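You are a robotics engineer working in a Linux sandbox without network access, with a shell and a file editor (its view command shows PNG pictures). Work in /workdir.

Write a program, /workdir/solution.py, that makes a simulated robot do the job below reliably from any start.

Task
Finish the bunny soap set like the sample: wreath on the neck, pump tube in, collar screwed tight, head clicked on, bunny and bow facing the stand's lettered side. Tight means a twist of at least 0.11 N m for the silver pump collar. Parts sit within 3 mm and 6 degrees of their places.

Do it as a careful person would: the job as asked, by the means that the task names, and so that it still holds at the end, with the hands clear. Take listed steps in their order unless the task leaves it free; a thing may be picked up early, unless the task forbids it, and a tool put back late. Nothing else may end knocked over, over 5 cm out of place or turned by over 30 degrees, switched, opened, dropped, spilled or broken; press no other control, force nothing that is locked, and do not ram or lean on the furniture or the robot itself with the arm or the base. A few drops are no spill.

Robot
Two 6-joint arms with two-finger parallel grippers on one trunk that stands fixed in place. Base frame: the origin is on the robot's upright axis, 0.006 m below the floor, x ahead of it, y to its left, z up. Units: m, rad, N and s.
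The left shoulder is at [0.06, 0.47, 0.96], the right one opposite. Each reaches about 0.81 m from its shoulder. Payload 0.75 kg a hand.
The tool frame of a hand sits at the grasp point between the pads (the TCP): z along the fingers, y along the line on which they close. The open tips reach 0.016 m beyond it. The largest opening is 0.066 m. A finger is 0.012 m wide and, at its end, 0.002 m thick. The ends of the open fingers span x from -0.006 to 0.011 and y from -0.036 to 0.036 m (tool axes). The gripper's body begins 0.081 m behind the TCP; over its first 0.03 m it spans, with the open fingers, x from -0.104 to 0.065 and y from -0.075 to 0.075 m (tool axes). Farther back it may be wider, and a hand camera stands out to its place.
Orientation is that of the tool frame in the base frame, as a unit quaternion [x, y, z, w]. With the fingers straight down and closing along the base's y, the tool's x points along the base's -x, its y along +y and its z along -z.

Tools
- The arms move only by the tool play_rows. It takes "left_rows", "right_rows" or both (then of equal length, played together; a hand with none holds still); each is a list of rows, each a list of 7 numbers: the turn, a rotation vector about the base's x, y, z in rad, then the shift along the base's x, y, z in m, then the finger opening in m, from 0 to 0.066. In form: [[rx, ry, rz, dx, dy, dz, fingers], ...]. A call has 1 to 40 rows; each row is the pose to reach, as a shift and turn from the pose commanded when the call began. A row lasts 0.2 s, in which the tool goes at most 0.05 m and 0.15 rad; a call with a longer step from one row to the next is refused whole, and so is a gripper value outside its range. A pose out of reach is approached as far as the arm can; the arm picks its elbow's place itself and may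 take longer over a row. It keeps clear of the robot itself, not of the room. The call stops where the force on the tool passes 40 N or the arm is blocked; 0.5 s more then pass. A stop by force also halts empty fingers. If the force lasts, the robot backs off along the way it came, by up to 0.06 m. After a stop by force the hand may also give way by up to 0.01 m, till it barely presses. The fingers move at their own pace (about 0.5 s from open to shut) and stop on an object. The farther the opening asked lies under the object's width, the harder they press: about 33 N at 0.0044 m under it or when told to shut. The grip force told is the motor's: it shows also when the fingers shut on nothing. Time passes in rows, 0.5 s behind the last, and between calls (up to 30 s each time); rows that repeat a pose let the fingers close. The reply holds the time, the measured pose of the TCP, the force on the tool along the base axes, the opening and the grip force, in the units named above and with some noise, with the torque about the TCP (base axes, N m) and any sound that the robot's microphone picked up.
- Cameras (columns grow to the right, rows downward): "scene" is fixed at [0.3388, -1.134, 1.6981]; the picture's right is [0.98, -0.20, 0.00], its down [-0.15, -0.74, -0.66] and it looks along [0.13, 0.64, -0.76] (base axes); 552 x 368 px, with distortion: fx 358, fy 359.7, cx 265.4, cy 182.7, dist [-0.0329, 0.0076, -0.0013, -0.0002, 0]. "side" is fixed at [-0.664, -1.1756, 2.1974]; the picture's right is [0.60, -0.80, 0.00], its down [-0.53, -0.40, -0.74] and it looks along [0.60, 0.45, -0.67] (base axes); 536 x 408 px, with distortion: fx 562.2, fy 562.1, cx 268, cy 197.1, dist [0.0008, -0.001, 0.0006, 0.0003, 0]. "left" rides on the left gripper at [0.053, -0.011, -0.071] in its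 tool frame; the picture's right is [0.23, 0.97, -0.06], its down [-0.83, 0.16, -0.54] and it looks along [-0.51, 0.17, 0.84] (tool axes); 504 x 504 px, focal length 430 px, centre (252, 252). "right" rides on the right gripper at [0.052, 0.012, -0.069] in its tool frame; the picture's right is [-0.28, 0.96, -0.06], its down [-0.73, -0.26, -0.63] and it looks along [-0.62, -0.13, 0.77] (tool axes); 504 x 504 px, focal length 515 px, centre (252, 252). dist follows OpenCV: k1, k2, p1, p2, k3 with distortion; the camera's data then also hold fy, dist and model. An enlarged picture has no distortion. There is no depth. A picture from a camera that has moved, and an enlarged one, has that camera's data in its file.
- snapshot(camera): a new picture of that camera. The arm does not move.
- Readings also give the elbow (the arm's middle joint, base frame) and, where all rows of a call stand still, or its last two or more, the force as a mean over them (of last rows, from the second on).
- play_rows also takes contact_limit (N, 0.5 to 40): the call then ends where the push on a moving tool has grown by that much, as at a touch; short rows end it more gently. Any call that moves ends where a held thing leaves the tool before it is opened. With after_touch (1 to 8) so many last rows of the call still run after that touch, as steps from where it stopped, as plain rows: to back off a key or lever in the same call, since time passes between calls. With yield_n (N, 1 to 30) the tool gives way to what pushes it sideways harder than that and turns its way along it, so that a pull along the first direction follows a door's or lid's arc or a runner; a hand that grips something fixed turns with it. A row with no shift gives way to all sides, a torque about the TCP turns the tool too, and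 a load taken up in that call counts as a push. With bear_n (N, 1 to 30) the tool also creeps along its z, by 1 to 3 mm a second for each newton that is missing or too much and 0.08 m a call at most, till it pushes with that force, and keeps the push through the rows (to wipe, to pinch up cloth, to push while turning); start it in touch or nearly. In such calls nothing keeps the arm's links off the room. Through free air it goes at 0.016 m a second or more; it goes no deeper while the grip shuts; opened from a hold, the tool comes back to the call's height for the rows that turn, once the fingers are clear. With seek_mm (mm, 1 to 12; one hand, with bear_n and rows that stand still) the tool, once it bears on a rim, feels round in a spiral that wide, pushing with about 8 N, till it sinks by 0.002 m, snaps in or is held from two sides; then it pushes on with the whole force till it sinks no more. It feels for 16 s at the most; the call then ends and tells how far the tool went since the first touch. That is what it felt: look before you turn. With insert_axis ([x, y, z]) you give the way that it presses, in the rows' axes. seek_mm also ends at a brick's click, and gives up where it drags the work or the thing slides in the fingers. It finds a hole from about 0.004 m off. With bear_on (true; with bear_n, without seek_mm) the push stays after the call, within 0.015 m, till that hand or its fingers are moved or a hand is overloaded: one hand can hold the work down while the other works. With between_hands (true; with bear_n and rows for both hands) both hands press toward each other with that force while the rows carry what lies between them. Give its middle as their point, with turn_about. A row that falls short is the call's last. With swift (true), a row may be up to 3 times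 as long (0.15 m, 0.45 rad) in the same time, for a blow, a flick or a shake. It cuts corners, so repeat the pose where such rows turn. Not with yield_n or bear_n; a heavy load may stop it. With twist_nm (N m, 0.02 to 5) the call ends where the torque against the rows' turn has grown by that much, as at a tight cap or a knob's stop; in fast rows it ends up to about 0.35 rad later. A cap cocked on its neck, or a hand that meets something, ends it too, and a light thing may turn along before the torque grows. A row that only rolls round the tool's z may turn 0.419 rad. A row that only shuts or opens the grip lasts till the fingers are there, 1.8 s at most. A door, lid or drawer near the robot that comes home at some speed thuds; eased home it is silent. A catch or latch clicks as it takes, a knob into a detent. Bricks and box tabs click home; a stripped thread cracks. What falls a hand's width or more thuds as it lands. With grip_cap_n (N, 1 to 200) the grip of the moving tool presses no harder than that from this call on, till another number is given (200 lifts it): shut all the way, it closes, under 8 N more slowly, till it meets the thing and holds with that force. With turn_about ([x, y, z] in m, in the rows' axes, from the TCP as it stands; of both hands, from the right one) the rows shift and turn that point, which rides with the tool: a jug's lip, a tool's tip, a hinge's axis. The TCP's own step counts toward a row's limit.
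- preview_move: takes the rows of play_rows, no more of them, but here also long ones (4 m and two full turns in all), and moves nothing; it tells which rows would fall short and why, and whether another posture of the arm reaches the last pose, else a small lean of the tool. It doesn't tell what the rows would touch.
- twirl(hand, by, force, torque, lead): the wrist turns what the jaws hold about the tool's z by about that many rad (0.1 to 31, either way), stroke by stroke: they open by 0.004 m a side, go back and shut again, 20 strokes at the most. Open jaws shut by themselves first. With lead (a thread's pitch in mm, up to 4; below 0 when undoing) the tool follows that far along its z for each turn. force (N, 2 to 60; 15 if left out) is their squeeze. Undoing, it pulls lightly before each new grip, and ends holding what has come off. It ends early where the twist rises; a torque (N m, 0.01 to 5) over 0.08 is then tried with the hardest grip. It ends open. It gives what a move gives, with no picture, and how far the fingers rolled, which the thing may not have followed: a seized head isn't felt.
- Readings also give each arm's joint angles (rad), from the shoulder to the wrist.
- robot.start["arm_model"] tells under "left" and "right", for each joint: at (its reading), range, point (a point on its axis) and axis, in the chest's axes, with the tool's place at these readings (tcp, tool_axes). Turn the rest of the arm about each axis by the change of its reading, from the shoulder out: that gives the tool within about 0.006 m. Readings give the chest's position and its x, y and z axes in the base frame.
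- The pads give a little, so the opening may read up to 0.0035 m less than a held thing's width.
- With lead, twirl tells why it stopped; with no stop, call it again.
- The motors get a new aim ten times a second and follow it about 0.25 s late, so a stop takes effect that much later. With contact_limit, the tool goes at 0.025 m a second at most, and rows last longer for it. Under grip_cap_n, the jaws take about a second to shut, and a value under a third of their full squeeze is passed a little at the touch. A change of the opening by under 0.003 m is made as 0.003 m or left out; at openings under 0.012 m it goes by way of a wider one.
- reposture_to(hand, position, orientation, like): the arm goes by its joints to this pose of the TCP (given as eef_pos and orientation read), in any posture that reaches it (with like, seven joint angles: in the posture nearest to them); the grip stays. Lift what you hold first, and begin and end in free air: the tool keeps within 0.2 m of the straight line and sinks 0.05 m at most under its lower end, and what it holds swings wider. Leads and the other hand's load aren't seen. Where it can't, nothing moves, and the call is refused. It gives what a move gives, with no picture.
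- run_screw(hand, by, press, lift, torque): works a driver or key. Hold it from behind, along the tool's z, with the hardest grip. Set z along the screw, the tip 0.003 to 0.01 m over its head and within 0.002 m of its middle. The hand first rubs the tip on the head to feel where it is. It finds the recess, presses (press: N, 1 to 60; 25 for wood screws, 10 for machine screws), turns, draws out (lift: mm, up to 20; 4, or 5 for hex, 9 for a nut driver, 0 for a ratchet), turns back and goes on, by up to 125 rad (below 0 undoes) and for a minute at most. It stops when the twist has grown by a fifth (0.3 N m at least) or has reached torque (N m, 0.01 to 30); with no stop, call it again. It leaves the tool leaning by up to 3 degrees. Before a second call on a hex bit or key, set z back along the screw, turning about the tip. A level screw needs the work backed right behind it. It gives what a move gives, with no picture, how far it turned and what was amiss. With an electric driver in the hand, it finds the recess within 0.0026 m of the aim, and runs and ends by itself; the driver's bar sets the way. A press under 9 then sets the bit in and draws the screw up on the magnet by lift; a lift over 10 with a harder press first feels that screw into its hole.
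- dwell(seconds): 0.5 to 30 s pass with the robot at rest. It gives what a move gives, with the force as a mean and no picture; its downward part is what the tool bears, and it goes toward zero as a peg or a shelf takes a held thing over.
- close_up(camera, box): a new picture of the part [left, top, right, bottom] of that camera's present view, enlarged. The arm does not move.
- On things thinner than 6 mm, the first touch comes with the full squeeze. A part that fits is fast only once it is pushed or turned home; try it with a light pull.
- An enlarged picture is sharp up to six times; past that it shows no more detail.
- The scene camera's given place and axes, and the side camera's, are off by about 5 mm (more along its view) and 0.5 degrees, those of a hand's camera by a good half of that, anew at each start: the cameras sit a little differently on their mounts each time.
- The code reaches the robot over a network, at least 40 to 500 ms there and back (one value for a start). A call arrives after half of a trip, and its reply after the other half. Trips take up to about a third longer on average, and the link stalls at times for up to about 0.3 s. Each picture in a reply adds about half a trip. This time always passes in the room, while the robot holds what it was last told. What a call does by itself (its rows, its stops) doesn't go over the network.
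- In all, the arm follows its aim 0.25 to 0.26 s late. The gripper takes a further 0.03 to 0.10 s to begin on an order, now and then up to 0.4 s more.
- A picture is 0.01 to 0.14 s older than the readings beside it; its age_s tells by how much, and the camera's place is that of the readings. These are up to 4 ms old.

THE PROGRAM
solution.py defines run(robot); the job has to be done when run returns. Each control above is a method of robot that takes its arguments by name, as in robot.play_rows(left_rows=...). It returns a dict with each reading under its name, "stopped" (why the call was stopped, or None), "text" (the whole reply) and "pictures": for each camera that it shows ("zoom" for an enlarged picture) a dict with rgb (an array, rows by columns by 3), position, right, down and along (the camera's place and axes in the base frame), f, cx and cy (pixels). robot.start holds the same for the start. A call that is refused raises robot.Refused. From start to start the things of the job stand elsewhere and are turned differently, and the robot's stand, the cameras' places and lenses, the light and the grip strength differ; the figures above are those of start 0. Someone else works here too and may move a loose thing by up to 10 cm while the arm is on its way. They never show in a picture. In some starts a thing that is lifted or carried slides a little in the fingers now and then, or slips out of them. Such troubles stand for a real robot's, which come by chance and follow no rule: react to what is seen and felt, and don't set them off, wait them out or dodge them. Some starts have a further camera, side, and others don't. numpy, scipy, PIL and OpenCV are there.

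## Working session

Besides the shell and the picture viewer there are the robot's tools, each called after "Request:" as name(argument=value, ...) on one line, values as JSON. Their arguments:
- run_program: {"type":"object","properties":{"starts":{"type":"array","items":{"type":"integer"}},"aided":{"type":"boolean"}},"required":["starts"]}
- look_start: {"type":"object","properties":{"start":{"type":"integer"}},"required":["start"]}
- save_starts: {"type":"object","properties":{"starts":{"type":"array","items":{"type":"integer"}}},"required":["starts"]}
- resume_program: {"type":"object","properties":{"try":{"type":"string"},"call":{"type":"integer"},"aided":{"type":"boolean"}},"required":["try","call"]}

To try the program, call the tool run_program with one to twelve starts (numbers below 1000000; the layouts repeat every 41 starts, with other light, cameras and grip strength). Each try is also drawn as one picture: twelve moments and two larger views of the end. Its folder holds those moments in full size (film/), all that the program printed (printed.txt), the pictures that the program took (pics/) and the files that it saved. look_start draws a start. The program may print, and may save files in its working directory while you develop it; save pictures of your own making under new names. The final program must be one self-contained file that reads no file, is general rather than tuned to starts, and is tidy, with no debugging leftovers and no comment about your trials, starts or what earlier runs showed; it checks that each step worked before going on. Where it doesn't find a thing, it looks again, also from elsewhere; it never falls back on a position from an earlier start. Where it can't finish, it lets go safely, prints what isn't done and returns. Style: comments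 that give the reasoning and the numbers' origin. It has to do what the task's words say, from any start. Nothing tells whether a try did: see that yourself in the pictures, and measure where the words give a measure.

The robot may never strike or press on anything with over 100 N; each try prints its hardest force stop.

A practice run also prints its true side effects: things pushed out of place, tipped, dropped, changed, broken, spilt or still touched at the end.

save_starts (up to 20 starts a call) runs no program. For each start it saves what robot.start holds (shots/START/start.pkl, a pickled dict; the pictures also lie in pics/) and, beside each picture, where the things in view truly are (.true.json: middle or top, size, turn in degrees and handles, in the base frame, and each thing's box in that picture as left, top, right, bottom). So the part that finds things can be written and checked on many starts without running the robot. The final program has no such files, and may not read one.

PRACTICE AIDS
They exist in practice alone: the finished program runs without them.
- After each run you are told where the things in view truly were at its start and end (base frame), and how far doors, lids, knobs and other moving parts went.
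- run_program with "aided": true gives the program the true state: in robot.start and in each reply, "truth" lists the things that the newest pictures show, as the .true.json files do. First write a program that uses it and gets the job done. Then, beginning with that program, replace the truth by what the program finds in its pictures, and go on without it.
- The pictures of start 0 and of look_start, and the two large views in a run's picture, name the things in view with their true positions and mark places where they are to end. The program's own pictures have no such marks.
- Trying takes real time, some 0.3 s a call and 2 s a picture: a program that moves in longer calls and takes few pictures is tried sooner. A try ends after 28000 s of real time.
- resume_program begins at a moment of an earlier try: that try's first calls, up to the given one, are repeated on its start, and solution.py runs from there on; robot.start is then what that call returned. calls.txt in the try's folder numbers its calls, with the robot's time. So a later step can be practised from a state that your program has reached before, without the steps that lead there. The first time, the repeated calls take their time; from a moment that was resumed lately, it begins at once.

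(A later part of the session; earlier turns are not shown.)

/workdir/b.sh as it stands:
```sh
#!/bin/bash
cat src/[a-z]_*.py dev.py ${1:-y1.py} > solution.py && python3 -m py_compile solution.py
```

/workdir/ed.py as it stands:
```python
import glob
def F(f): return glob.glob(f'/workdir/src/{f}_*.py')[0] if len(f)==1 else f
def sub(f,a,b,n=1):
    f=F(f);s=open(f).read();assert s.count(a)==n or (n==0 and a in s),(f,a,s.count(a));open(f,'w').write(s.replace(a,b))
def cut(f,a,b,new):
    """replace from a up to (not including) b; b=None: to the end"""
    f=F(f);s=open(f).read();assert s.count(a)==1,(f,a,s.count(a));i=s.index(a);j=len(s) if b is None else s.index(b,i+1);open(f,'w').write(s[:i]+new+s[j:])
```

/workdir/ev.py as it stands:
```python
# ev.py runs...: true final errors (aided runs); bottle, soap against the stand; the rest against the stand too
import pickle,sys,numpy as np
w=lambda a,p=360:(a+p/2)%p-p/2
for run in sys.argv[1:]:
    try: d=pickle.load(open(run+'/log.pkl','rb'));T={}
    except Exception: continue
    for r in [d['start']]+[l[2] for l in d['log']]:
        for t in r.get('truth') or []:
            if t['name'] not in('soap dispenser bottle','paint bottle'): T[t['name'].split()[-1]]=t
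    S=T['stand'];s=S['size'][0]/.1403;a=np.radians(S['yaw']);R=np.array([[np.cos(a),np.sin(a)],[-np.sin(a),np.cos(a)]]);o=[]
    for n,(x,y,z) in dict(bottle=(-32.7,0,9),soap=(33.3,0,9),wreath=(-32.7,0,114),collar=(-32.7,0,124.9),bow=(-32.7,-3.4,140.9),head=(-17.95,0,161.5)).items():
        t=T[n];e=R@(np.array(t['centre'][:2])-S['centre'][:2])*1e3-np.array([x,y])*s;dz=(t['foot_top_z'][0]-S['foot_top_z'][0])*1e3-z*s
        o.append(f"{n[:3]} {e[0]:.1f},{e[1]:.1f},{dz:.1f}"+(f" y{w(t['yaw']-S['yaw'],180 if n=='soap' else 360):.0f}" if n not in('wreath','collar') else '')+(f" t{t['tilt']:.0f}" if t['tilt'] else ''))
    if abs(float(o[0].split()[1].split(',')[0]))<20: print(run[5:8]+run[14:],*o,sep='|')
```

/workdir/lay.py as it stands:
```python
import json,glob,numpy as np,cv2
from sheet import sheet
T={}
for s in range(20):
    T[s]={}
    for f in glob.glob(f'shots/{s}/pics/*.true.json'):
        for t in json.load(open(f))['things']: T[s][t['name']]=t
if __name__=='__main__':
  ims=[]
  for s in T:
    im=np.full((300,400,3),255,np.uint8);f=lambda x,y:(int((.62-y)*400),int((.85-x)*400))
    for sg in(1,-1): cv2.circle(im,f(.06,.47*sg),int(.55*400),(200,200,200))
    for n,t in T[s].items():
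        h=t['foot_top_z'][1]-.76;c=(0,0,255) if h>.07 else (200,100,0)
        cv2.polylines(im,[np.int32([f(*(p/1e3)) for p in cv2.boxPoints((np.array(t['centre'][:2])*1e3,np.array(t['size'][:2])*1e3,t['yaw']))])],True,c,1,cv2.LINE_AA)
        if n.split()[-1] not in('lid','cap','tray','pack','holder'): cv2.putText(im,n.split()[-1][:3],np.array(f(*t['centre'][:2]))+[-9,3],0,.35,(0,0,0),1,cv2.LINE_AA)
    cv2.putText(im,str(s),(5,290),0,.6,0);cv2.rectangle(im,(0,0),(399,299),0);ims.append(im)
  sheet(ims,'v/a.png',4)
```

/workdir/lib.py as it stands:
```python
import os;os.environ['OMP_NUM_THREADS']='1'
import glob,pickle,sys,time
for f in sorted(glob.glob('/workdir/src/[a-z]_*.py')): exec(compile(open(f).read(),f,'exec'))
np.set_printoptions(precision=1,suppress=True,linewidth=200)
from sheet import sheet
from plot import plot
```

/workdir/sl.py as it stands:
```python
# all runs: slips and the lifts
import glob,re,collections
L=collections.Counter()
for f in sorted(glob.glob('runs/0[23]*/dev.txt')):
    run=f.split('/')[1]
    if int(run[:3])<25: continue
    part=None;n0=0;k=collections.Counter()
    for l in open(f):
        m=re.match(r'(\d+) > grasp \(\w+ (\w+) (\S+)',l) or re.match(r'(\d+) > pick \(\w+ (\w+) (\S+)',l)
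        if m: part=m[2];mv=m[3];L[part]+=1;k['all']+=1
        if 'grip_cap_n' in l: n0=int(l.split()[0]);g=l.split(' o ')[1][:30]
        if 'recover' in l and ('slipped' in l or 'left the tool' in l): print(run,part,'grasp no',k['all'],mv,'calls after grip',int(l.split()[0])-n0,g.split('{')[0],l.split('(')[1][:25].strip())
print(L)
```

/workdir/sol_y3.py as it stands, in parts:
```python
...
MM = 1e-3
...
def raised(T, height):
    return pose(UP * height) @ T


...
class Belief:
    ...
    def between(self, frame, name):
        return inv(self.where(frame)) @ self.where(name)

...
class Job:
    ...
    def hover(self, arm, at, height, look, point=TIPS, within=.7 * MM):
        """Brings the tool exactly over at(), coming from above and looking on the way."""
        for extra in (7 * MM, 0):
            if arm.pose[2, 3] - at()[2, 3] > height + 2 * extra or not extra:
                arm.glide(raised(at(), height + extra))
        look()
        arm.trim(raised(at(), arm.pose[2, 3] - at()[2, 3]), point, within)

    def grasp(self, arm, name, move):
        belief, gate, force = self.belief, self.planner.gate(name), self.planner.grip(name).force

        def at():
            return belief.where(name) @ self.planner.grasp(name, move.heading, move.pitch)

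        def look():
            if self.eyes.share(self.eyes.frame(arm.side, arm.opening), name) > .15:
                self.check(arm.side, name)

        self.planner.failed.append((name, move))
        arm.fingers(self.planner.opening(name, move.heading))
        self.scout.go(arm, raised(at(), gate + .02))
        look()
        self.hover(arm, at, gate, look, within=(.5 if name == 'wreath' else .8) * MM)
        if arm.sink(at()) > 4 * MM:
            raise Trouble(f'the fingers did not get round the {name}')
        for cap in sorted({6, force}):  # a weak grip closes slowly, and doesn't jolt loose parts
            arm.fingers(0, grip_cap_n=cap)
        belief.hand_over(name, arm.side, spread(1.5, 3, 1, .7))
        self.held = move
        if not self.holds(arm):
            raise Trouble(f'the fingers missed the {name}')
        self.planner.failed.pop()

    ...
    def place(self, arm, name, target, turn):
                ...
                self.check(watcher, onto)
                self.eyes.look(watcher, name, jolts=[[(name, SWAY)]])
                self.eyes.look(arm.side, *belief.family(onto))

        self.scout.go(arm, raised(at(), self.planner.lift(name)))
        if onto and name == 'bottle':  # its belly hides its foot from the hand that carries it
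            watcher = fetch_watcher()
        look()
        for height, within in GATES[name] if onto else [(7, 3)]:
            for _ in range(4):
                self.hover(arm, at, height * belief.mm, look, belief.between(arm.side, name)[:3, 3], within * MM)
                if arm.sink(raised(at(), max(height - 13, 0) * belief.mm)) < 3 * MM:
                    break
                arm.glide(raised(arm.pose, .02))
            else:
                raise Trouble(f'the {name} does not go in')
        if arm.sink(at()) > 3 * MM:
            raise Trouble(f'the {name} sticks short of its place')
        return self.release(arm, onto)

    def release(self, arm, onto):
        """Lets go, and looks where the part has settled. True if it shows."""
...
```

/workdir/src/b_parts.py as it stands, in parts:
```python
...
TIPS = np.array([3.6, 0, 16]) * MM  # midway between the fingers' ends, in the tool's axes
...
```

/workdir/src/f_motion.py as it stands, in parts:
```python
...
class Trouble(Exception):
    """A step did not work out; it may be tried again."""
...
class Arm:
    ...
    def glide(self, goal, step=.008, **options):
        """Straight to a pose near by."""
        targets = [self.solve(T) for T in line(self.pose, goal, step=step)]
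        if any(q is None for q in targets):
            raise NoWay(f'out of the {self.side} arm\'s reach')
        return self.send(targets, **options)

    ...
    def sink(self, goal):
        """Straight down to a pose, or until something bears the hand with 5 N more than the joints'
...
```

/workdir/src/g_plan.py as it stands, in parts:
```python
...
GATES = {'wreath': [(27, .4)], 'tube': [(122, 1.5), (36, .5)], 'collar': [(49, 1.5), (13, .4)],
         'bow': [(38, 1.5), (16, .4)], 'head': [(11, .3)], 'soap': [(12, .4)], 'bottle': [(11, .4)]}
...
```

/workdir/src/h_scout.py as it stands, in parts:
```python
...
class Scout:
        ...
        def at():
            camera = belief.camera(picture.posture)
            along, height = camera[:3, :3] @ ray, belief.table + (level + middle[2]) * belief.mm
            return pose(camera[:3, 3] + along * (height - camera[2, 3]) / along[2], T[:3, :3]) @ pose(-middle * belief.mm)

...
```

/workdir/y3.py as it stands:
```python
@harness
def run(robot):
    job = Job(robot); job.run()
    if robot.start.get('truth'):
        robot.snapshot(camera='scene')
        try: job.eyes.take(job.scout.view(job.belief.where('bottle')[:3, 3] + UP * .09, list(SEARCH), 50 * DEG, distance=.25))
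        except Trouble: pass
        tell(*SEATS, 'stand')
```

```bash
cd /workdir && python3 - <<'E'
from ed import *
sub('i','''        self.hover(arm, at, gate, look, within=(.5 if name == 'wreath' else .8) * MM)
        if arm.sink(at()) > 4 * MM:
            raise Trouble(f'the fingers did not get round the {name}')
''','''        if not self.enter(arm, at, gate, 0, look, TIPS, (.5 if name == 'wreath' else .8) * MM, 4 * MM, 2):
            raise Trouble(f'the fingers did not get round the {name}')
''')
sub('i','''    def grasp(self, arm, name, move):''','''    def enter(self, arm, at, height, depth, look, point, within, short, tries):
        """Hovers at a height and goes down past a rim to `depth`. Stopping `short` of that means
        that it has met the rim, which may just be a jerk of the joints; so it tries again."""
        for _ in range(tries):
            self.hover(arm, at, height, look, point, within)
            if arm.sink(raised(at(), depth)) < short:
                return True
            arm.glide(raised(arm.pose, .02))
        return False

    def grasp(self, arm, name, move):''')
cut('i',"        for height, within in GATES[name] if onto else [(7, 3)]:","        return self.release(arm, onto)",
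'''        short = (4.5 if name == 'soap' else 3) * MM  # beside the soap, the fingers' ends may meet the stand
        for height, within in GATES[name] if onto else [(7, 3)]:
            if not self.enter(arm, at, height * belief.mm, max(height - 13, 0) * belief.mm, look,
                              belief.between(arm.side, name)[:3, 3], within * MM, short, 4):
                raise Trouble(f'the {name} does not go in')
        if arm.sink(at()) > short + .5 * MM:
            raise Trouble(f'the {name} sticks short of its place')
''')
E
sed -i 's/runs\/0\[23\]\*/runs\/0[2-9]*/' sl.py; python3 sl.py; ls -d runs/0[23]*/dev.txt | wc -l; cat src/h_scout.py
```

```text
028_start52 bottle grasp no 2 left/h285/p0/t105/c0.0) calls after grip 1 23.1 31  stopped in row 5
029_start53 bottle grasp no 9 left/h195/p-12/t0/c1.9) calls after grip 1 20.0 31  stopped in row 5
032_start88 bottle grasp no 9 left/h195/p-12/t0/c1.2) calls after grip 4 21.3 31  stopped in row 36
035_start126 bow grasp no 5 right/h180/p-24/t0/c17.3) calls after grip 6 26.7 7  stopped in row 5
036_start130 soap grasp no 9 left/h180/p-36/t0/c5.6) calls after grip 6 35.3 4  stopped in row 2
036_start135 bottle grasp no 3 left/h270/p0/t165/c0.0) calls after grip 2 23.3 30  the bottle has slipped)
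036_start135 bottle grasp no 4 left/h240/p0/t195/c0.0) calls after grip 4 22.9 32  stopped in row 4
Counter({'bottle': 140, 'bow': 130, 'head': 116, 'wreath': 90, 'collar': 83, 'soap': 83, 'tube': 77})
95


# ----------------------------------------------------------------------------------------------
# Finding things
# ----------------------------------------------------------------------------------------------

# In the order of the search (what is found hides and excludes its look-alikes): the mm to a pixel
# at which a thing is sought; the yaws to try, so close that its rim stays within a pixel; and the
# agreement that it needs, between what the thing itself gives and what the craft supplies do.
Search = namedtuple('Search', 'step yaws sure')
SEARCH = {
    'sample': Search(2.8, np.arange(0, 360, 6), .55),
    'stand': Search(2.5, np.arange(0, 360, 5), .64),
    'bottle': Search(2, [0], .55),
    'holder': Search(2, np.arange(0, 90, 7.5), .58),
    'tube': Search(1.2, [0], .4),
    'wreath': Search(1.2, np.arange(0, 40, 5), .55),
    'soap': Search(1.7, np.arange(0, 180, 15), .65),
    'bow': Search(1.2, np.arange(0, 360, 10), .6),
    'collar': Search(1.2, [0], .57),
    'head': Search(1.2, np.arange(0, 360, 7.5), .6),
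}
PERCHES = {None: 0, 'holder': HOLDER_TOP, 'stand': STAND_TOP}  # heights of what a loose part may be on
WORK_AREA = np.mgrid[.22:.61:.06, -.42:.49:.06].reshape(2, -1).T  # tiles of table that the arms reach
# What to look at (x, y), how far from straight down and toward which azimuth. The first four views
# cover the work area; the others look behind the tall things.
STATIONS = [((.4, -.22), 25, 0), ((.4, -.04), 25, 10), ((.4, .1), 25, -10), ((.4, .28), 25, 0),
            ((.46, .18), 15, -90), ((.36, .05), 30, -80), ((.46, -.12), 15, 90), ((.42, .08), 35, 80),
            ((.32, -.2), 10, 0), ((.32, .28), 10, 0), ((.42, .3), 15, 90), ((.42, -.3), 15, -90)]


class Scout:
    """Moves the hand cameras about and finds things on the table."""

    def __init__(self, belief, eyes, arms, planner):
        self.belief, self.eyes, self.arms, self.planner = belief, eyes, arms, planner
        self.missing = set(SEARCH)
        self.hints = []  # places to look at first
        self.dropped = set()  # these may have landed on the stand
        self.seen = {side: set() for side in SIGN}  # by each hand's camera

    def go(self, arm, T):
        """The other hand makes way first, unless it is at work."""
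        other = self.arms[OTHER[arm.side]]
        if not other.load:
            other.park()
        arm.bend_wrist(1)
        arm.travel(T)

    def view(self, point, ignore, slant, azimuth=None, distance=.17):
        """Brings a camera to where it sees a point well. Returns its side."""
        for arm, T in itertools.islice(self.planner.viewpoints(point, ignore, slant, azimuth, distance), 0, 25, 5):
            try:
                self.go(arm, T)
            except NoWay:
                continue
            if arm.opening < WIDEST:
                arm.fingers(WIDEST)
            return arm.side
        raise NoWay('no camera gets a view')

    def find_fingers(self, arm):
        """Nearly shut, the fingers can't be mistaken; wide apart, they tell their distance best, but
        their cut-outs may pass for their rims. So they open by steps, each leaving less doubt (mm)."""
        state = self.belief.save()
        scores = []
        for opening, doubt in ((.012, 3), (.03, 1), (.048, .4), (WIDEST, 0)):
            arm.fingers(opening)
            scores.append(self.eyes.measure_fingers(self.eyes.take(arm.side)))
            self.belief.loosen(arm.side + ' mount', spread(0, 0, doubt / 3, doubt))
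        if np.count_nonzero(scores) < 3:
            self.belief.restore(state)
        else:
            self.seen[arm.side].add('fingers')

    def scan(self, picture, name):
        """Lays a thing's outline on every place of the table in view: (agreement, pose) of the best
        place for each tile and yaw."""
        belief, step = self.belief, SEARCH[name].step
        yaws = max((SEARCH[part].yaws for part in belief.family(name)), key=len)
        shape = self.eyes.shape(name, whole=True)
        to_camera = inv(belief.camera(picture.posture))
        perches = ['holder'] if name == 'tube' else [None, 'stand'] if name in self.dropped else [None]
        obstacles = {perch: Obstacles(belief, 'left', set(SEARCH) - {perch} if perch else belief.family(name))
                     for perch in perches}
        offsets = np.mgrid[-30:30:step, -30:30:step, :1].reshape(3, -1).T * MM
        found, outlines = [], {}
        for perch, (x, y) in itertools.product(perches, WORK_AREA):
            middle = np.array([x, y, belief.table + PERCHES[perch] * belief.mm])
            gaps = obstacles[perch].distances(middle + offsets + UP * .002).min(0)
            places = middle + offsets[gaps < .03 if perch else gaps > .005]
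            places = places[picture.shows(picture.pixels(moved(to_camera, places + UP * shape.top / 2 * belief.mm)))]
            if not len(places):
                continue
            reduced = picture.reduced(moved(to_camera, middle)[2] / picture.f / (step * MM))
            for yaw in yaws:
                sighting = Sighting(shape, to_camera @ pose(middle, UP * yaw * DEG), belief.mm)
                aspect = tuple(np.round(unit(inv(sighting.T)[:3, 3]) * 6))  # the same rim shows within 10 degrees
                if aspect not in outlines:
                    outline = sighting.outline(200 if name in ('sample', 'tube') else 90)
                    outlines[aspect] = [column[outline[0][:, 2] >= 0] for column in outline]
                points, _, weights = outlines[aspect]
                scores = reduced.agreements(moved(sighting.T, points * belief.mm), (places - middle) @ to_camera[:3, :3].T,
                                            sighting.project(reduced, outlines[aspect])[1], weights)
                found.append((scores.max(), pose(places[scores.argmax()], UP * yaw * DEG)))
        return found

    def confirm(self, picture, name):
        """Measures a thing if it shows beyond doubt, and returns the agreement. A short piece of
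        outline fits nearly anywhere, so it counts for less. With each part that rides on the thing,
        the whole lines up a little less well, and has fewer look-alikes."""
        state = self.belief.save()
        score = self.eyes.measure(picture, name, whole=True) * min(self.eyes.share(picture, name) / .8, 1)
        if score < SEARCH[name].sure - .03 * len(self.belief.riders(name)):
            self.belief.restore(state)
            return 0
        return score

    def note(self, picture, name):
        if self.confirm(picture, name):
            self.seen[picture.posture.side].add(name)

    def suppose(self, name, T, picture):
        """Puts a thing where a picture suggests: on that line of sight, wherever the camera truly is."""
        belief, middle = self.belief, SHAPES[name].middle * [1, 1, name != 'tube']
        ray = moved(inv(belief.camera(picture.posture)) @ T, middle * belief.mm)
        level = round((T[2, 3] - belief.table) / belief.mm)

        def at():
            camera = belief.camera(picture.posture)
            along, height = camera[:3, :3] @ ray, belief.table + (level + middle[2]) * belief.mm
            return pose(camera[:3, 3] + along * (height - camera[2, 3]) / along[2], T[:3, :3]) @ pose(-middle * belief.mm)

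        belief.put(name, None, at, spread(3, 5, 4, 3) if level else spread(0, 5, 4, 0))  # on a perch it may lean

    def trial(self, name, T, picture):
        state = self.belief.save()
        self.suppose(name, T, picture)
        score = self.confirm(picture, name)
        self.belief.restore(state)
        return score

    def seek(self, name, pictures, scans):
        """Tries the best places of a scan in earnest. True if the thing is at one of them."""
        belief = self.belief
        places = [(T, picture) for picture in scans
                  for _, T in sorted(self.scan(picture, name), key=lambda found: -found[0])[:5]]
        scores = [self.trial(name, *place) for place in places]
        if not any(scores):
            return False
        T, best = places[np.argmax(scores)]
        if name == 'stand':  # only its recesses tell one end from the other
            T = max(T, T @ about_z(np.pi), key=lambda S: self.trial(name, S, best))
        self.suppose(name, T, best)
        for picture in sorted(pictures, key=lambda picture: picture is not best):
            self.note(picture, name)
        belief.ground = np.vstack([belief.ground, moved(belief.where(name), bulk_points(name) * belief.mm)[:, :2]])
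        return True

    def lose(self, name):
        """Till it is found, the arms keep clear of where it was."""
        self.missing.add(name)
        self.hints.append(moved(self.belief.where(name), self.eyes.shape(name, whole=True).middle * self.belief.mm))

    def tour(self):
        """Brings a camera to one place after another, and yields its side."""
        for place, slant, azimuth in STATIONS:
            hinted = True
            while hinted:
                hinted = bool(self.hints)
                try:
                    if hinted:
                        yield self.view(self.hints.pop(), list(SEARCH), 20 * DEG, distance=.35)
                    else:
                        yield self.view(np.r_[place, self.belief.table], list(SEARCH), slant * DEG, azimuth * DEG, .42)
                except NoWay:
                    continue

    def find(self):
        """Looks about till all things are found, and each camera has seen its fingers and a thing
        that the other has seen: that ties the arms' errors together. At first nothing is decided on
        fewer than the four views that cover the work area, so that each thing can outdo its look-alikes."""
        belief, tour, pictures, fresh = self.belief, self.tour(), [], []
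        while self.missing or not self.seen['left'] & self.seen['right'] > {'fingers'}:
            side = next(tour, None)
            if side is None:
                raise Trouble('not found: ' + ', '.join(self.missing or ['how the cameras sit']))
            if 'fingers' not in self.seen[side]:
                self.find_fingers(self.arms[side])
            picture = self.eyes.mosaic(side)
            for name in [name for name in SEARCH if name not in self.missing]:
                self.note(picture, name)
            pictures = pictures[-4:] + [picture]
            fresh.append(picture)
            if len(pictures) < 4 and 'sample' in self.missing:
                continue
            for name in [name for name in SEARCH if name in self.missing]:
                if self.seek(name, pictures, fresh):
                    self.missing.remove(name)
                    if name == 'holder':
                        self.hints.append((belief.where(name) @ belief.up(HOLDER_TOP))[:3, 3])
            fresh = []
        self.hints = []
```

```bash
cd /workdir && ./b.sh y3.py && OMP_NUM_THREADS=1 python3 mock2.py 4 && rm -rf runs/02[0-7]_*/pics runs/01*/pics 2>/dev/null; df -h . | tail -1
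```

```text
4 231 18s wreath:l12c3.0 B tube:l0c4.4 collar:l24c4.7 B bow:l0c10.3 head:l-12c0.8 soap:l-24c5.4 bottle:l12c0.2
/dev/vda        252G   13G   69G  16% /
```

Request:
run_program(starts=[171,173,174,175,176,180,181,183], aided=true)

```text
start 171: the program ran to its end; ended at 878 s after 589 calls; force stops 0; side effects: none; picture: runs/040_start171/film.png
truly, at the start (base frame, m): marble soap stand middle [0.514, 0.055, 0.777], turned -95.0 degrees; small bunny bottle middle [0.477, 0.178, 0.832], turned -68.0 degrees; paper rose wreath middle [0.361, 0.125, 0.774], turned -169.0 degrees; white pump tube middle [0.383, 0.324, 0.851], turned 117.0 degrees; purple satin bow middle [0.392, -0.025, 0.775], turned 170.0 degrees; oval guest soap middle [0.407, -0.228, 0.779], turned 31.0 degrees; silver pump collar middle [0.418, -0.077, 0.777], turned -3.0 degrees; silver pump head middle [0.414, 0.085, 0.778], turned -172.0 degrees; tall pump holder middle [0.383, 0.324, 0.829], turned -100.0 degrees; sample soap set middle [0.535, -0.175, 0.87], turned -87.0 degrees; sealed sequin box middle [0.559, 0.362, 0.785], turned -87.0 degrees; black plastic tray middle [0.559, 0.362, 0.775], turned -87.0 degrees; scalloped paper plate middle [0.684, 0.181, 0.815], turned -63.0 degrees; glitter jar middle [0.512, 0.537, 0.832], turned -143.0 degrees; wrapped napkin pack middle [0.711, 0.193, 0.815], turned -62.0 degrees; paint bottle cap middle [0.724, 0.476, 1.002], turned 11.0 degrees
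truly, at the end (base frame, m): marble soap stand middle [0.514, 0.055, 0.777], turned -95.0 degrees; small bunny bottle middle [0.516, 0.088, 0.841], turned -94.0 degrees; paper rose wreath middle [0.517, 0.087, 0.888], turned 127.0 degrees; white pump tube middle [0.516, 0.087, 0.866], turned -58.0 degrees; purple satin bow middle [0.512, 0.087, 0.917], turned -97.0 degrees; oval guest soap middle [0.513, 0.023, 0.788], turned -93.0 degrees; silver pump collar middle [0.516, 0.088, 0.902], turned 142.0 degrees; silver pump head middle [0.515, 0.073, 0.941], turned -94.0 degrees; tall pump holder middle [0.383, 0.324, 0.829], turned -100.0 degrees; scalloped paper plate middle [0.684, 0.181, 0.815], turned -63.0 degrees; sealed sequin box middle [0.559, 0.362, 0.785], turned -87.0 degrees; black plastic tray middle [0.559, 0.362, 0.775], turned -87.0 degrees; wrapped napkin pack middle [0.711, 0.193, 0.815], turned -62.0 degrees; sample soap set middle [0.535, -0.175, 0.87], turned -87.0 degrees; marble paperweight middle [0.738, 0.228, 0.792], turned -87.0 degrees; paint bottle cap middle [0.724, 0.476, 1.002], turned 11.0 degrees
The soap set is finished.

start 173: the program ran to its end; ended at 924 s after 604 calls; force stops 0; side effects: none; picture: runs/040_start173/film.png
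truly, at the start (base frame, m): marble soap stand middle [0.518, -0.073, 0.763], turned -105.0 degrees; small bunny bottle middle [0.494, 0.066, 0.819], turned -162.0 degrees; paper rose wreath middle [0.425, 0.107, 0.761], turned -90.0 degrees; white pump tube middle [0.407, 0.207, 0.838], turned -37.0 degrees; purple satin bow middle [0.338, -0.302, 0.762], turned -143.0 degrees; oval guest soap middle [0.406, 0.018, 0.765], turned 51.0 degrees; silver pump collar middle [0.384, -0.105, 0.763], turned 55.0 degrees; silver pump head middle [0.346, -0.206, 0.764], turned -29.0 degrees; tall pump holder middle [0.407, 0.207, 0.816], turned -113.0 degrees; sample soap set middle [0.465, -0.296, 0.857], turned -85.0 degrees; scalloped paper plate middle [0.689, 0.061, 0.803], turned -73.0 degrees; wrapped napkin pack middle [0.718, 0.068, 0.802], turned -72.0 degrees; flat paintbrush middle [0.665, -0.279, 0.759], turned 7.0 degrees; sealed sequin box middle [0.665, 0.245, 0.77], turned -138.0 degrees; black plastic tray middle [0.665, 0.245, 0.761], turned -138.0 degrees
truly, at the end (base frame, m): marble soap stand middle [0.518, -0.073, 0.763], turned -105.0 degrees; small bunny bottle middle [0.525, -0.041, 0.828], turned -104.0 degrees; paper rose wreath middle [0.526, -0.041, 0.875], turned -64.0 degrees; white pump tube middle [0.525, -0.041, 0.853], turned 80.0 degrees; purple satin bow middle [0.522, -0.041, 0.904], turned -104.0 degrees; oval guest soap middle [0.508, -0.106, 0.774], turned 75.0 degrees; silver pump collar middle [0.525, -0.041, 0.889], turned 169.0 degrees; silver pump head middle [0.522, -0.056, 0.927], turned -104.0 degrees; sample soap set middle [0.465, -0.296, 0.857], turned -85.0 degrees; tall pump holder middle [0.407, 0.207, 0.816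], turned -113.0 degrees; glitter jar lid middle [0.566, 0.466, 0.865], turned -120.0 degrees; scalloped paper plate middle [0.689, 0.061, 0.803], turned -73.0 degrees; flat paintbrush middle [0.665, -0.279, 0.759], turned 7.0 degrees; glitter jar middle [0.566, 0.466, 0.812], turned -120.0 degrees; wrapped napkin pack middle [0.718, 0.068, 0.802], turned -72.0 degrees; paint bottle cap middle [0.697, 0.363, 0.989], turned -23.0 degrees
The soap set is finished.

start 174: the program ran to its end; ended at 874 s after 527 calls; force stops 0; side effects: none; picture: runs/040_start174/film.png
truly, at the start (base frame, m): marble soap stand middle [0.443, -0.016, 0.763], turned -85.0 degrees; small bunny bottle middle [0.396, 0.236, 0.816], turned -91.0 degrees; paper rose wreath middle [0.325, 0.152, 0.76], turned -143.0 degrees; white pump tube middle [0.421, 0.138, 0.834], turned -80.0 degrees; purple satin bow middle [0.304, 0.069, 0.761], turned 98.0 degrees; oval guest soap middle [0.345, 0.017, 0.765], turned -75.0 degrees; silver pump collar middle [0.323, -0.123, 0.763], turned 24.0 degrees; silver pump head middle [0.322, -0.036, 0.764], turned -167.0 degrees; tall pump holder middle [0.421, 0.138, 0.813], turned -71.0 degrees; sample soap set middle [0.443, -0.22, 0.853], turned -73.0 degrees; glitter jar lid middle [0.47, 0.469, 0.876], turned -100.0 degrees; sealed sequin box middle [0.55, 0.339, 0.77], turned -71.0 degrees; glitter jar middle [0.47, 0.469, 0.817], turned -100.0 degrees; black plastic tray middle [0.55, 0.339, 0.761], turned -71.0 degrees; scalloped paper plate middle [0.628, 0.139, 0.802], turned -65.0 degrees; paint bottle cap middle [0.635, 0.454, 0.989], turned -9.0 degrees
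truly, at the end (base frame, m): marble soap stand middle [0.443, -0.016, 0.763], turned -85.0 degrees; small bunny bottle middle [0.441, 0.017, 0.825], turned -84.0 degrees; paper rose wreath middle [0.44, 0.017, 0.87], turned 58.0 degrees; white pump tube middle [0.441, 0.017, 0.849], turned -11.0 degrees; purple satin bow middle [0.438, 0.016, 0.897], turned -84.0 degrees; oval guest soap middle [0.446, -0.048, 0.774], turned -85.0 degrees; silver pump collar middle [0.441, 0.017, 0.883], turned 38.0 degrees; silver pump head middle [0.443, 0.003, 0.92], turned -83.0 degrees; sample soap set middle [0.443, -0.22, 0.853], turned -73.0 degrees; glitter jar lid middle [0.47, 0.469, 0.876], turned -100.0 degrees; tall pump holder middle [0.421, 0.138, 0.813], turned -71.0 degrees; glitter jar middle [0.47, 0.469, 0.817], turned -100.0 degrees; paint bottle cap middle [0.635, 0.454, 0.989], turned -9.0 degrees; paint bottle middle [0.635, 0.454, 0.944], turned -9.0 degrees; sealed sequin box middle [0.55, 0.339, 0.77], turned -71.0 degrees; flat paintbrush middle [0.613, -0.248, 0.759], turned 30.0 degrees
The soap set is finished.

start 175: the program ran to its end; ended at 1120 s after 692 calls; force stops 0; side effects: none; picture: runs/040_start175/film.png
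truly, at the start (base frame, m): marble soap stand middle [0.456, -0.111, 0.775], turned 7.0 degrees; small bunny bottle middle [0.446, 0.202, 0.827], turned 81.0 degrees; paper rose wreath middle [0.421, 0.12, 0.773], turned -97.0 degrees; white pump tube middle [0.536, 0.114, 0.844], turned -21.0 degrees; purple satin bow middle [0.508, -0.011, 0.774], turned 3.0 degrees; oval guest soap middle [0.409, -0.235, 0.777], turned 100.0 degrees; silver pump collar middle [0.414, 0.046, 0.775], turned -107.0 degrees; silver pump head middle [0.466, 0.064, 0.776], turned 173.0 degrees; tall pump holder middle [0.563, 0.116, 0.824], turned -105.0 degrees; sample soap set middle [0.49, -0.258, 0.862], turned -99.0 degrees; glitter jar lid middle [0.599, 0.385, 0.889], turned -96.0 degrees; glitter jar middle [0.599, 0.385, 0.83], turned -96.0 degrees; scalloped paper plate middle [0.713, 0.067, 0.816], turned -73.0 degrees
truly, at the end (base frame, m): marble soap stand middle [0.456, -0.111, 0.775], turned 7.0 degrees; small bunny bottle middle [0.425, -0.115, 0.835], turned 6.0 degrees; paper rose wreath middle [0.425, -0.115, 0.879], turned 67.0 degrees; white pump tube middle [0.425, -0.115, 0.858], turned 126.0 degrees; purple satin bow middle [0.425, -0.119, 0.905], turned 6.0 degrees; oval guest soap middle [0.486, -0.108, 0.785], turned -174.0 degrees; silver pump collar middle [0.425, -0.115, 0.892], turned 71.0 degrees; silver pump head middle [0.438, -0.114, 0.927], turned 7.0 degrees; sample soap set middle [0.49, -0.258, 0.862], turned -99.0 degrees; glitter jar lid middle [0.599, 0.385, 0.889], turned -96.0 degrees; glitter jar middle [0.599, 0.385, 0.83], turned -96.0 degrees; paint bottle cap middle [0.718, 0.369, 1.001], turned -23.0 degrees; paint bottle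 middle [0.718, 0.369, 0.956], turned -23.0 degrees; tall pump holder middle [0.563, 0.115, 0.824], turned -105.0 degrees; paint bottle cap middle [0.718, 0.369, 0.866], turned -32.0 degrees; flat paintbrush middle [0.685, -0.32, 0.771], turned 20.0 degrees
bottle within both hands' reach: stopped in row 4 (left hand): the held thing left the tool; the commanded pose is now the measured one
right hand clear: stopped in row 1 (left hand): the held thing left the tool; the commanded pose is now the measured one
head on: the left arm fell short
bottle on the stand: stopped in row 5 (left hand): the held thing left the tool; the commanded pose is now the measured one
The soap set is finished.

start 176: the program ran to its end; ended at 983 s after 612 calls; force stops 0; side effects: none; picture: runs/040_start176/film.png
truly, at the start (base frame, m): marble soap stand middle [0.488, 0.071, 0.772], turned -111.0 degrees; small bunny bottle middle [0.411, 0.329, 0.823], turned -57.0 degrees; paper rose wreath middle [0.358, 0.097, 0.769], turned 180.0 degrees; white pump tube middle [0.44, 0.221, 0.841], turned -71.0 degrees; purple satin bow middle [0.316, -0.148, 0.77], turned -162.0 degrees; oval guest soap middle [0.39, 0.004, 0.773], turned -36.0 degrees; silver pump collar middle [0.338, 0.181, 0.772], turned -63.0 degrees; silver pump head middle [0.327, 0.013, 0.772], turned 58.0 degrees; sample soap set middle [0.413, -0.145, 0.858], turned -104.0 degrees; tall pump holder middle [0.44, 0.221, 0.82], turned -87.0 degrees; flat paintbrush middle [0.594, -0.09, 0.768], turned -13.0 degrees; scalloped paper plate middle [0.643, 0.203, 0.812], turned -68.0 degrees; glitter jar lid middle [0.464, 0.556, 0.886], turned -78.0 degrees
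truly, at the end (base frame, m): marble soap stand middle [0.488, 0.071, 0.772], turned -111.0 degrees; small bunny bottle middle [0.499, 0.099, 0.832], turned -112.0 degrees; paper rose wreath middle [0.5, 0.099, 0.875], turned 150.0 degrees; white pump tube middle [0.499, 0.099, 0.855], turned 57.0 degrees; purple satin bow middle [0.497, 0.1, 0.902], turned -112.0 degrees; oval guest soap middle [0.476, 0.041, 0.782], turned 69.0 degrees; silver pump collar middle [0.499, 0.099, 0.888], turned -93.0 degrees; silver pump head middle [0.494, 0.086, 0.924], turned -112.0 degrees; tall pump holder middle [0.44, 0.221, 0.82], turned -87.0 degrees; scalloped paper plate middle [0.643, 0.203, 0.812], turned -68.0 degrees; sample soap set middle [0.413, -0.145, 0.858], turned -104.0 degrees; sealed sequin box middle [0.589, 0.416, 0.78], turned -53.0 degrees; black plastic tray middle [0.589, 0.416, 0.77], turned -53.0 degrees; flat paintbrush middle [0.594, -0.09, 0.768], turned -13.0 degrees; glitter jar lid middle [0.464, 0.556, 0.886], turned -78.0 degrees; glitter jar middle [0.464, 0.556, 0.827], turned -78.0 degrees
The soap set is finished.

start 180: the program ran to its end; ended at 1025 s after 581 calls; force stops 0; side effects: none; picture: runs/040_start180/film.png
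truly, at the start (base frame, m): marble soap stand middle [0.385, 0.119, 0.759], turned -72.0 degrees; small bunny bottle middle [0.462, 0.236, 0.811], turned -95.0 degrees; paper rose wreath middle [0.335, 0.247, 0.756], turned -70.0 degrees; white pump tube middle [0.345, 0.346, 0.829], turned 133.0 degrees; purple satin bow middle [0.304, -0.191, 0.757], turned 151.0 degrees; oval guest soap middle [0.305, 0.091, 0.761], turned 124.0 degrees; silver pump collar middle [0.339, 0.009, 0.759], turned -133.0 degrees; silver pump head middle [0.262, -0.028, 0.76], turned -102.0 degrees; tall pump holder middle [0.345, 0.346, 0.808], turned -118.0 degrees; sample soap set middle [0.422, -0.117, 0.847], turned -82.0 degrees; scalloped paper plate middle [0.613, 0.251, 0.801], turned -66.0 degrees; wrapped napkin pack middle [0.64, 0.261, 0.799], turned -65.0 degrees; sealed sequin box middle [0.568, 0.426, 0.766], turned -86.0 degrees; flat paintbrush middle [0.535, -0.068, 0.755], turned -66.0 degrees; black plastic tray middle [0.568, 0.426, 0.757], turned -86.0 degrees; marble paperweight middle [0.669, 0.295, 0.775], turned -90.0 degrees
truly, at the end (base frame, m): marble soap stand middle [0.385, 0.119, 0.759], turned -72.0 degrees; small bunny bottle middle [0.376, 0.149, 0.82], turned -72.0 degrees; paper rose wreath middle [0.377, 0.149, 0.864], turned 93.0 degrees; white pump tube middle [0.376, 0.149, 0.843], turned -102.0 degrees; purple satin bow middle [0.373, 0.149, 0.891], turned -72.0 degrees; oval guest soap middle [0.395, 0.088, 0.769], turned 108.0 degrees; silver pump collar middle [0.376, 0.149, 0.877], turned 120.0 degrees; silver pump head middle [0.38, 0.135, 0.913], turned -72.0 degrees; tall pump holder middle [0.345, 0.346, 0.808], turned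 -118.0 degrees; sample soap set middle [0.422, -0.117, 0.847], turned -82.0 degrees; scalloped paper plate middle [0.613, 0.251, 0.801], turned -66.0 degrees; wrapped napkin pack middle [0.64, 0.261, 0.799], turned -65.0 degrees; sealed sequin box middle [0.568, 0.426, 0.766], turned -86.0 degrees; black plastic tray middle [0.568, 0.426, 0.757], turned -86.0 degrees; glitter jar lid middle [0.454, 0.596, 0.86], turned -107.0 degrees; marble paperweight middle [0.669, 0.295, 0.775], turned -90.0 degrees
The soap set is finished.

start 181: the program ran to its end; ended at 972 s after 590 calls; force stops 0; side effects: none; picture: runs/040_start181/film.png
truly, at the start (base frame, m): marble soap stand middle [0.509, -0.004, 0.774], turned -158.0 degrees; small bunny bottle middle [0.435, 0.141, 0.83], turned -81.0 degrees; paper rose wreath middle [0.328, -0.289, 0.771], turned -73.0 degrees; white pump tube middle [0.405, 0.283, 0.849], turned -18.0 degrees; purple satin bow middle [0.337, 0.105, 0.772], turned 88.0 degrees; oval guest soap middle [0.32, -0.071, 0.776], turned 138.0 degrees; silver pump collar middle [0.338, 0.013, 0.774], turned 79.0 degrees; silver pump head middle [0.377, -0.12, 0.775], turned 108.0 degrees; tall pump holder middle [0.405, 0.283, 0.827], turned -58.0 degrees; scalloped paper plate middle [0.624, 0.16, 0.816], turned -64.0 degrees; wrapped napkin pack middle [0.652, 0.172, 0.815], turned -63.0 degrees; sample soap set middle [0.46, -0.182, 0.869], turned -88.0 degrees; sealed sequin box middle [0.574, 0.348, 0.781], turned -94.0 degrees; black plastic tray middle [0.574, 0.348, 0.771], turned -94.0 degrees; marble paperweight middle [0.68, 0.207, 0.79], turned -88.0 degrees; gel pen cap middle [0.688, 0.126, 0.771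], turned 95.0 degrees
truly, at the end (base frame, m): marble soap stand middle [0.509, -0.004, 0.774], turned -158.0 degrees; small bunny bottle middle [0.539, 0.008, 0.84], turned -156.0 degrees; paper rose wreath middle [0.54, 0.008, 0.888], turned 127.0 degrees; white pump tube middle [0.539, 0.008, 0.865], turned -165.0 degrees; purple satin bow middle [0.538, 0.012, 0.916], turned -157.0 degrees; oval guest soap middle [0.478, -0.018, 0.785], turned -157.0 degrees; silver pump collar middle [0.539, 0.008, 0.901], turned -124.0 degrees; silver pump head middle [0.525, 0.002, 0.94], turned -157.0 degrees; sample soap set middle [0.46, -0.182, 0.869], turned -88.0 degrees; tall pump holder middle [0.405, 0.283, 0.827], turned -58.0 degrees; paint bottle cap middle [0.569, 0.49, 0.999], turned -23.0 degrees; paint bottle middle [0.569, 0.49, 0.955], turned -23.0 degrees; glitter jar lid middle [0.462, 0.559, 0.881], turned -40.0 degrees; flat paintbrush middle [0.63, -0.189, 0.77], turned -28.0 degrees; paint bottle cap middle [0.623, 0.483, 0.999], turned 14.0 degrees; scalloped paper plate middle [0.624, 0.16, 0.816], turned -64.0 degrees
The soap set is finished.

start 183: the program ran to its end; ended at 856 s after 566 calls; force stops 0; side effects: none; picture: runs/040_start183/film.png
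truly, at the start (base frame, m): marble soap stand middle [0.49, 0.02, 0.775], turned 77.0 degrees; small bunny bottle middle [0.54, 0.164, 0.833], turned -98.0 degrees; paper rose wreath middle [0.379, 0.167, 0.773], turned 53.0 degrees; white pump tube middle [0.431, 0.273, 0.852], turned -18.0 degrees; purple satin bow middle [0.342, 0.04, 0.774], turned 22.0 degrees; oval guest soap middle [0.412, 0.062, 0.777], turned 57.0 degrees; silver pump collar middle [0.411, -0.203, 0.775], turned 6.0 degrees; silver pump head middle [0.383, -0.072, 0.776], turned 123.0 degrees; sample soap set middle [0.525, -0.165, 0.872], turned -87.0 degrees; tall pump holder middle [0.431, 0.273, 0.83], turned -99.0 degrees; flat paintbrush middle [0.673, -0.171, 0.771], turned 34.0 degrees
truly, at the end (base frame, m): marble soap stand middle [0.491, 0.02, 0.775], turned 77.0 degrees; small bunny bottle middle [0.482, -0.013, 0.842], turned 76.0 degrees; paper rose wreath middle [0.481, -0.013, 0.891], turned -176.0 degrees; white pump tube middle [0.482, -0.012, 0.868], turned 69.0 degrees; purple satin bow middle [0.485, -0.013, 0.92], turned 77.0 degrees; oval guest soap middle [0.498, 0.054, 0.787], turned -101.0 degrees; silver pump collar middle [0.482, -0.013, 0.905], turned -161.0 degrees; silver pump head middle [0.486, 0.002, 0.944], turned 76.0 degrees; sample soap set middle [0.525, -0.165, 0.872], turned -87.0 degrees; tall pump holder middle [0.431, 0.273, 0.83], turned -99.0 degrees; glitter jar lid middle [0.479, 0.498, 0.88], turned -117.0 degrees; glitter jar middle [0.479, 0.498, 0.826], turned -117.0 degrees; flat paintbrush middle [0.673, -0.171, 0.771], turned 34.0 degrees; paint bottle cap middle [0.658, 0.517, 1.0], turned -18.0 degrees; paint bottle middle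 [0.658, 0.517, 0.956], turned -18.0 degrees; sealed sequin box middle [0.598, 0.374, 0.783], turned -63.0 degrees
The soap set is finished.
```

```bash
cd /workdir; cp -r src src_040; python3 ev.py runs/040_*; f=runs/040_start175/dev.txt; grep -n "recover\|< choose" $f | cut -c1-150; n=$(grep -n "recover (the left arm fell" $f | cut -d: -f1); sed -n $((n-8)),$((n+8))p $f | cut -c1-200;  n=$(grep -n "recover (stopped" $f | head -1| cut -d: -f1); sed -n $((n-6)),$((n+8))p $f | cut -c1-200
```

```text
040171|bot 0.0,-0.9,0.9 y1|soa -1.7,1.8,0.9 y2|wre 1.0,0.2,-0.4|col 0.0,-0.9,-0.4|bow 1.4,-1.3,-0.6 y-2|hea 0.1,-0.6,-0.5 y1 t1
040173|bot 0.4,-1.5,-0.1 y1|soa 0.8,-1.1,-0.1 y0|wre 0.1,-0.6,-0.4|col 0.4,-1.5,-0.4|bow 1.2,-1.0,-0.6 y1|hea 0.7,-0.5,-0.5 y1 t1
040174|bot -1.4,0.9,0.3 y1|soa -0.1,0.2,0.3 y0|wre -1.4,-0.1,-0.5|col -1.4,0.9,-1.1|bow -0.6,1.1,-0.6 y1|hea -1.5,1.7,-1.6 y2 t1
040175|bot -0.5,-0.2,0.5 y-1|soa -1.2,-0.7,0.5 y-1|wre -0.5,-0.2,-0.3|col -0.5,-0.2,-0.5|bow -1.0,-1.0,-0.6 y-1|hea -1.3,-0.8,0.1 y0 t1
040176|bot 0.7,0.2,0.5 y-1|soa 1.0,-0.5,0.5 y0|wre 0.3,1.2,-1.3|col 0.7,0.2,-0.5|bow 0.5,1.2,-1.6 y-1|hea 0.7,0.2,-0.9 y-1 t1
040180|bot -0.1,0.7,0.4 y0|soa 0.8,-0.1,0.4 y0|wre 0.2,1.7,-0.9|col -0.1,0.7,-1.3|bow -1.0,1.1,-0.6 y0|hea 0.4,0.2,-0.2 y0 t1
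040181|bot 1.3,0.1,-0.2 y2|soa -0.2,1.4,-0.2 y1|wre 0.3,0.5,-1.0|col 1.3,0.1,-1.2|bow 0.7,-0.5,-1.6 y1|hea 1.3,0.4,-0.8 y1 t1
040183|bot -0.2,1.3,-0.4 y-1|soa 0.1,0.8,-0.4 y2|wre -0.4,2.3,-0.6|col -0.2,1.3,-1.0|bow 0.5,2.0,-0.6 y0|hea 0.0,0.8,-1.1 y-1
44:44 < choose (wreath bottle None) = (left/h60/p12/t255/c2.5 bottle)
104:75 < choose (bottle [420. 130.] None) = (left/h345/p0/t345/c0.0 [420. 130.])
129:88 > recover (stopped in row 4 (left hand): the held thing left the tool; the commanded pose is now the measured one)
148:101 < choose (bottle [420. 130.] None) = (left/h240/p0/t90/c0.0 [420. 130.])
208:128 < choose (tube bottle None) = (left/h345/p24/t180/c4.1 bottle)
307:179 < choose (collar bottle None) = (left/h45/p12/t150/c4.3 bottle)
643:336 < choose (bow bottle None) = (left/h90/p-36/t0/c16.6 bottle)
737:379 > recover (the left arm fell short)
756:387 < choose (head bottle) = (left/h0/p0/t90/c4.3 [490. 200.])
757:387 < choose (head bottle) = (left/h0/p0/t90/c4.3 [490. 200.])
758:387 < choose (head bottle None) = (left/h0/p0/t90/c4.3 [490. 200.])
807:417 < choose (head bottle None) = (left/h180/p0/t0/c0.9 bottle)
986:497 < choose (soap stand None) = (right/h180/p36/t180/c6.0 stand)
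1083:544 < choose (bottle stand None) = (left/h195/p24/t90/c0.6 [410. -20.])
1132:563 > recover (stopped in row 5 (left hand): the held thing left the tool; the commanded pose is now the measured one)
1251:604 < choose (bottle stand None) = (right/h345/p48/t0/c2.7 stand)
1479:683 > recover (None)
377 fit tube 0.70 chi 3 0.4d 0.4mm
377 fit collar 0.79 chi 1 0.2d 0.1mm
377 fit bow 0.75 chi 0 1.1d 0.7mm
377 < error (bow) = (0.3606 0.7852)
377 DONE bow on ('bottle', 0.412, 0.131, 0.767, 135.0, 0) ('bow', 0.415, 0.133, 0.891, 134.0, 0)
377 CHECKPOINT head_on
378 . l [409.9 124.9 973.9] F 1 0 -4 T -0.11 o 28.8 0  
379 ! l [510.  159.5 980.8] F -1 0 1 T 0.06 o 28.8 0  {'left hand out of reach, approached as far as the arm can': 'row 9 (row 9: the arm is stretched; short by 0.004 m and 0.105 rad)'}
379 > recover (the left arm fell short)
380 . l [494.4 167.7 968.5] F 5 -4 -2 T -0.02 o 28.8 0  
381 . l [ 322.   360.9 1066.9] F 5 -2 1 T 0.0 o 28.8 0  
382 . l [ 322.3  361.2 1057.3] F -1 0 3 T 0.02 o 28.8 0  
383 . l [465.8 197.  879.4] F -1 1 2 T -0.14 o 28.8 0  
384 . l [464.3 191.9 881.8] F -10 2 1 T 0.17 o 28.8 0  
385 . l [464.  192.  881.9] F -5 2 0 T 0.11 o 65.8 0  
385 < view ([420.9 131.5 847.5] (bottle wreath tube collar bow) 1.222 3.916) = left
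386 fit bottle 0.45 chi 2 0.2d 1.0mm
85 . l [450.1 206.3 891.9] F -2 2 2 T 0.01 o 29.6 0  
85 step 0.3 -1.0
85 < sink ([455.6 201.9 890.4]) = -0.001006
86 . l [450.1 206.  891.7] F 1 -1 3 T 0.0 o 23.6 7 {'grip_cap_n': 6} 
87 . l [450.1 206.  891.7] F -1 0 2 T -0.01 o 23.2 31 {'grip_cap_n': 30} 
88 ! l [450.8 206.2 916.6] F -3 2 -2 T -0.05 o 0.0 26  {'stopped': 'stopped in row 4 (left hand): the held thing left the tool; the commanded pose is now the measured one'}
88 > recover (stopped in row 4 (left hand): the held thing left the tool; the commanded pose is now the measured one)
89 ! r [ 331.4 -359.8 1057.6] F 2 0 2 T -0.01 o 66.0 0  {'stopped': 'stopped in row 1 (left hand): the held thing left the tool; the commanded pose is now the measured one'}
90 . l [450.1 206.7 916.5] F -4 2 -2 T 0.0 o 10.0 0  
91 . l [ 453.1  204.3 1065.8] F -8 5 -5 T -0.01 o 10.0 0  
92 . l [ 322.9  363.4 1070.4] F 5 -2 3 T -0.01 o 10.0 0  
93 . l [ 321.5  363.3 1056. ] F 0 -1 3 T -0.01 o 10.0 0  
94 . l [ 322.   362.2 1067.4] F -3 1 -3 T -0.02 o 10.0 0  
95 . l [ 467.3  303.  1064.7] F -6 0 -2 T 0.14 o 10.0 0  
96 . l [ 467.5  304.7 1067.2] F 8 1 1 T -0.16 o 10.0 0  
```

```bash
cd /workdir && grep -h "> recover" runs/03[0236]_*/dev.txt runs/039*/dev.txt runs/04*/dev.txt | sed -E 's/^[0-9]+ > recover //; s/[0-9.]+/N/g' | cut -c1-70 | sort | uniq -c | sort -rn; grep -c "out of reach" runs/03[02369]_*/dev.txt runs/04*/dev.txt | grep -v ":0"; grep -h "out of reach" runs/03[69]_*/dev.txt runs/04*/dev.txt | cut -c1-220; cat src/c_kin.py | head -30
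```

```text
     47 (None)
      7 (not found: bottle)
      5 (the head is not to be seen where it should be)
      5 (the fingers did not get round the wreath)
      5 (stopped in row N (left hand): the held thing left the tool; the comma
      5 (out of place: head)
      5 (no camera gets a view)
      3 (the fingers missed the soap)
      2 (the wreath is not to be seen where it should be)
      2 (the soap is not to be seen where it should be)
      2 (the left arm fell short)
      2 (the fingers did not get round the bow)
      1 (the soap sticks short of its place)
      1 (the left arm can't get there)
      1 (the collar is not to be seen where it should be)
      1 (the bottle sits N mm and N degrees off)
      1 (the bottle is not to be seen where it should be)
      1 (the bottle has slipped)
      1 (out of place: bottle)
runs/032_start88/dev.txt:1
runs/036_start130/dev.txt:1
runs/040_start175/dev.txt:1
517 ! l [ 522.5   10.  1044.2] F -4 2 0 T 0.04 o 44.6 0  {'left hand out of reach, approached as far as the arm can': 'row 14 (row 14: the arm is stretched; short by 0.004 m and 0.0 rad)'}
379 ! l [510.  159.5 980.8] F -1 0 1 T 0.06 o 28.8 0  {'left hand out of reach, approached as far as the arm can': 'row 9 (row 9: the arm is stretched; short by 0.004 m and 0.105 rad)'}


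# ----------------------------------------------------------------------------------------------
# The arms' geometry (from robot.start['arm_model'])
# ----------------------------------------------------------------------------------------------

SIGN = {'left': -1, 'right': 1}  # the left arm counts its rolls the other way
OTHER = {'left': 'right', 'right': 'left'}
SHOULDER = {side: np.array([.06, -sign * .47, .96]) for side, sign in SIGN.items()}
UPPER_ARM, CRANK, FOREARM, HAND = .30594, .1974, .3, .2
# The joints' ranges less a margin. The elbow and the wrist also stay clear of their straight
# positions, where a small step of the tool needs a large one of the joints.
LOWEST = np.array([-1.2, -.9, .56, -1.9, .3, -2.95])
HIGHEST = np.array([1.75, 1.19, 2.6, 1.9, 2.14, 2.95])


def links(side, q):
    """The elbow's and the wrist's place, and the tool's pose, at the joint angles q."""
    s = SIGN[side]
    out = np.array([np.cos(q[0]), s * np.sin(q[0]), 0])
    elbow = SHOULDER[side] + UPPER_ARM * (out * np.sin(q[1] + CRANK) + UP * np.cos(q[1] + CRANK))
    R = rot((0, 0, s * q[0])) @ rot((0, q[1] + q[2], 0))
    wrist = elbow + FOREARM * R[:, 2]
    R = R @ rot((0, 0, s * q[3])) @ rot((0, q[4], 0)) @ rot((0, 0, s * q[5]))
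    return elbow, wrist, pose(wrist + HAND * R[:, 2], R)


def forward(side, q):
    return links(side, q)[2]
```

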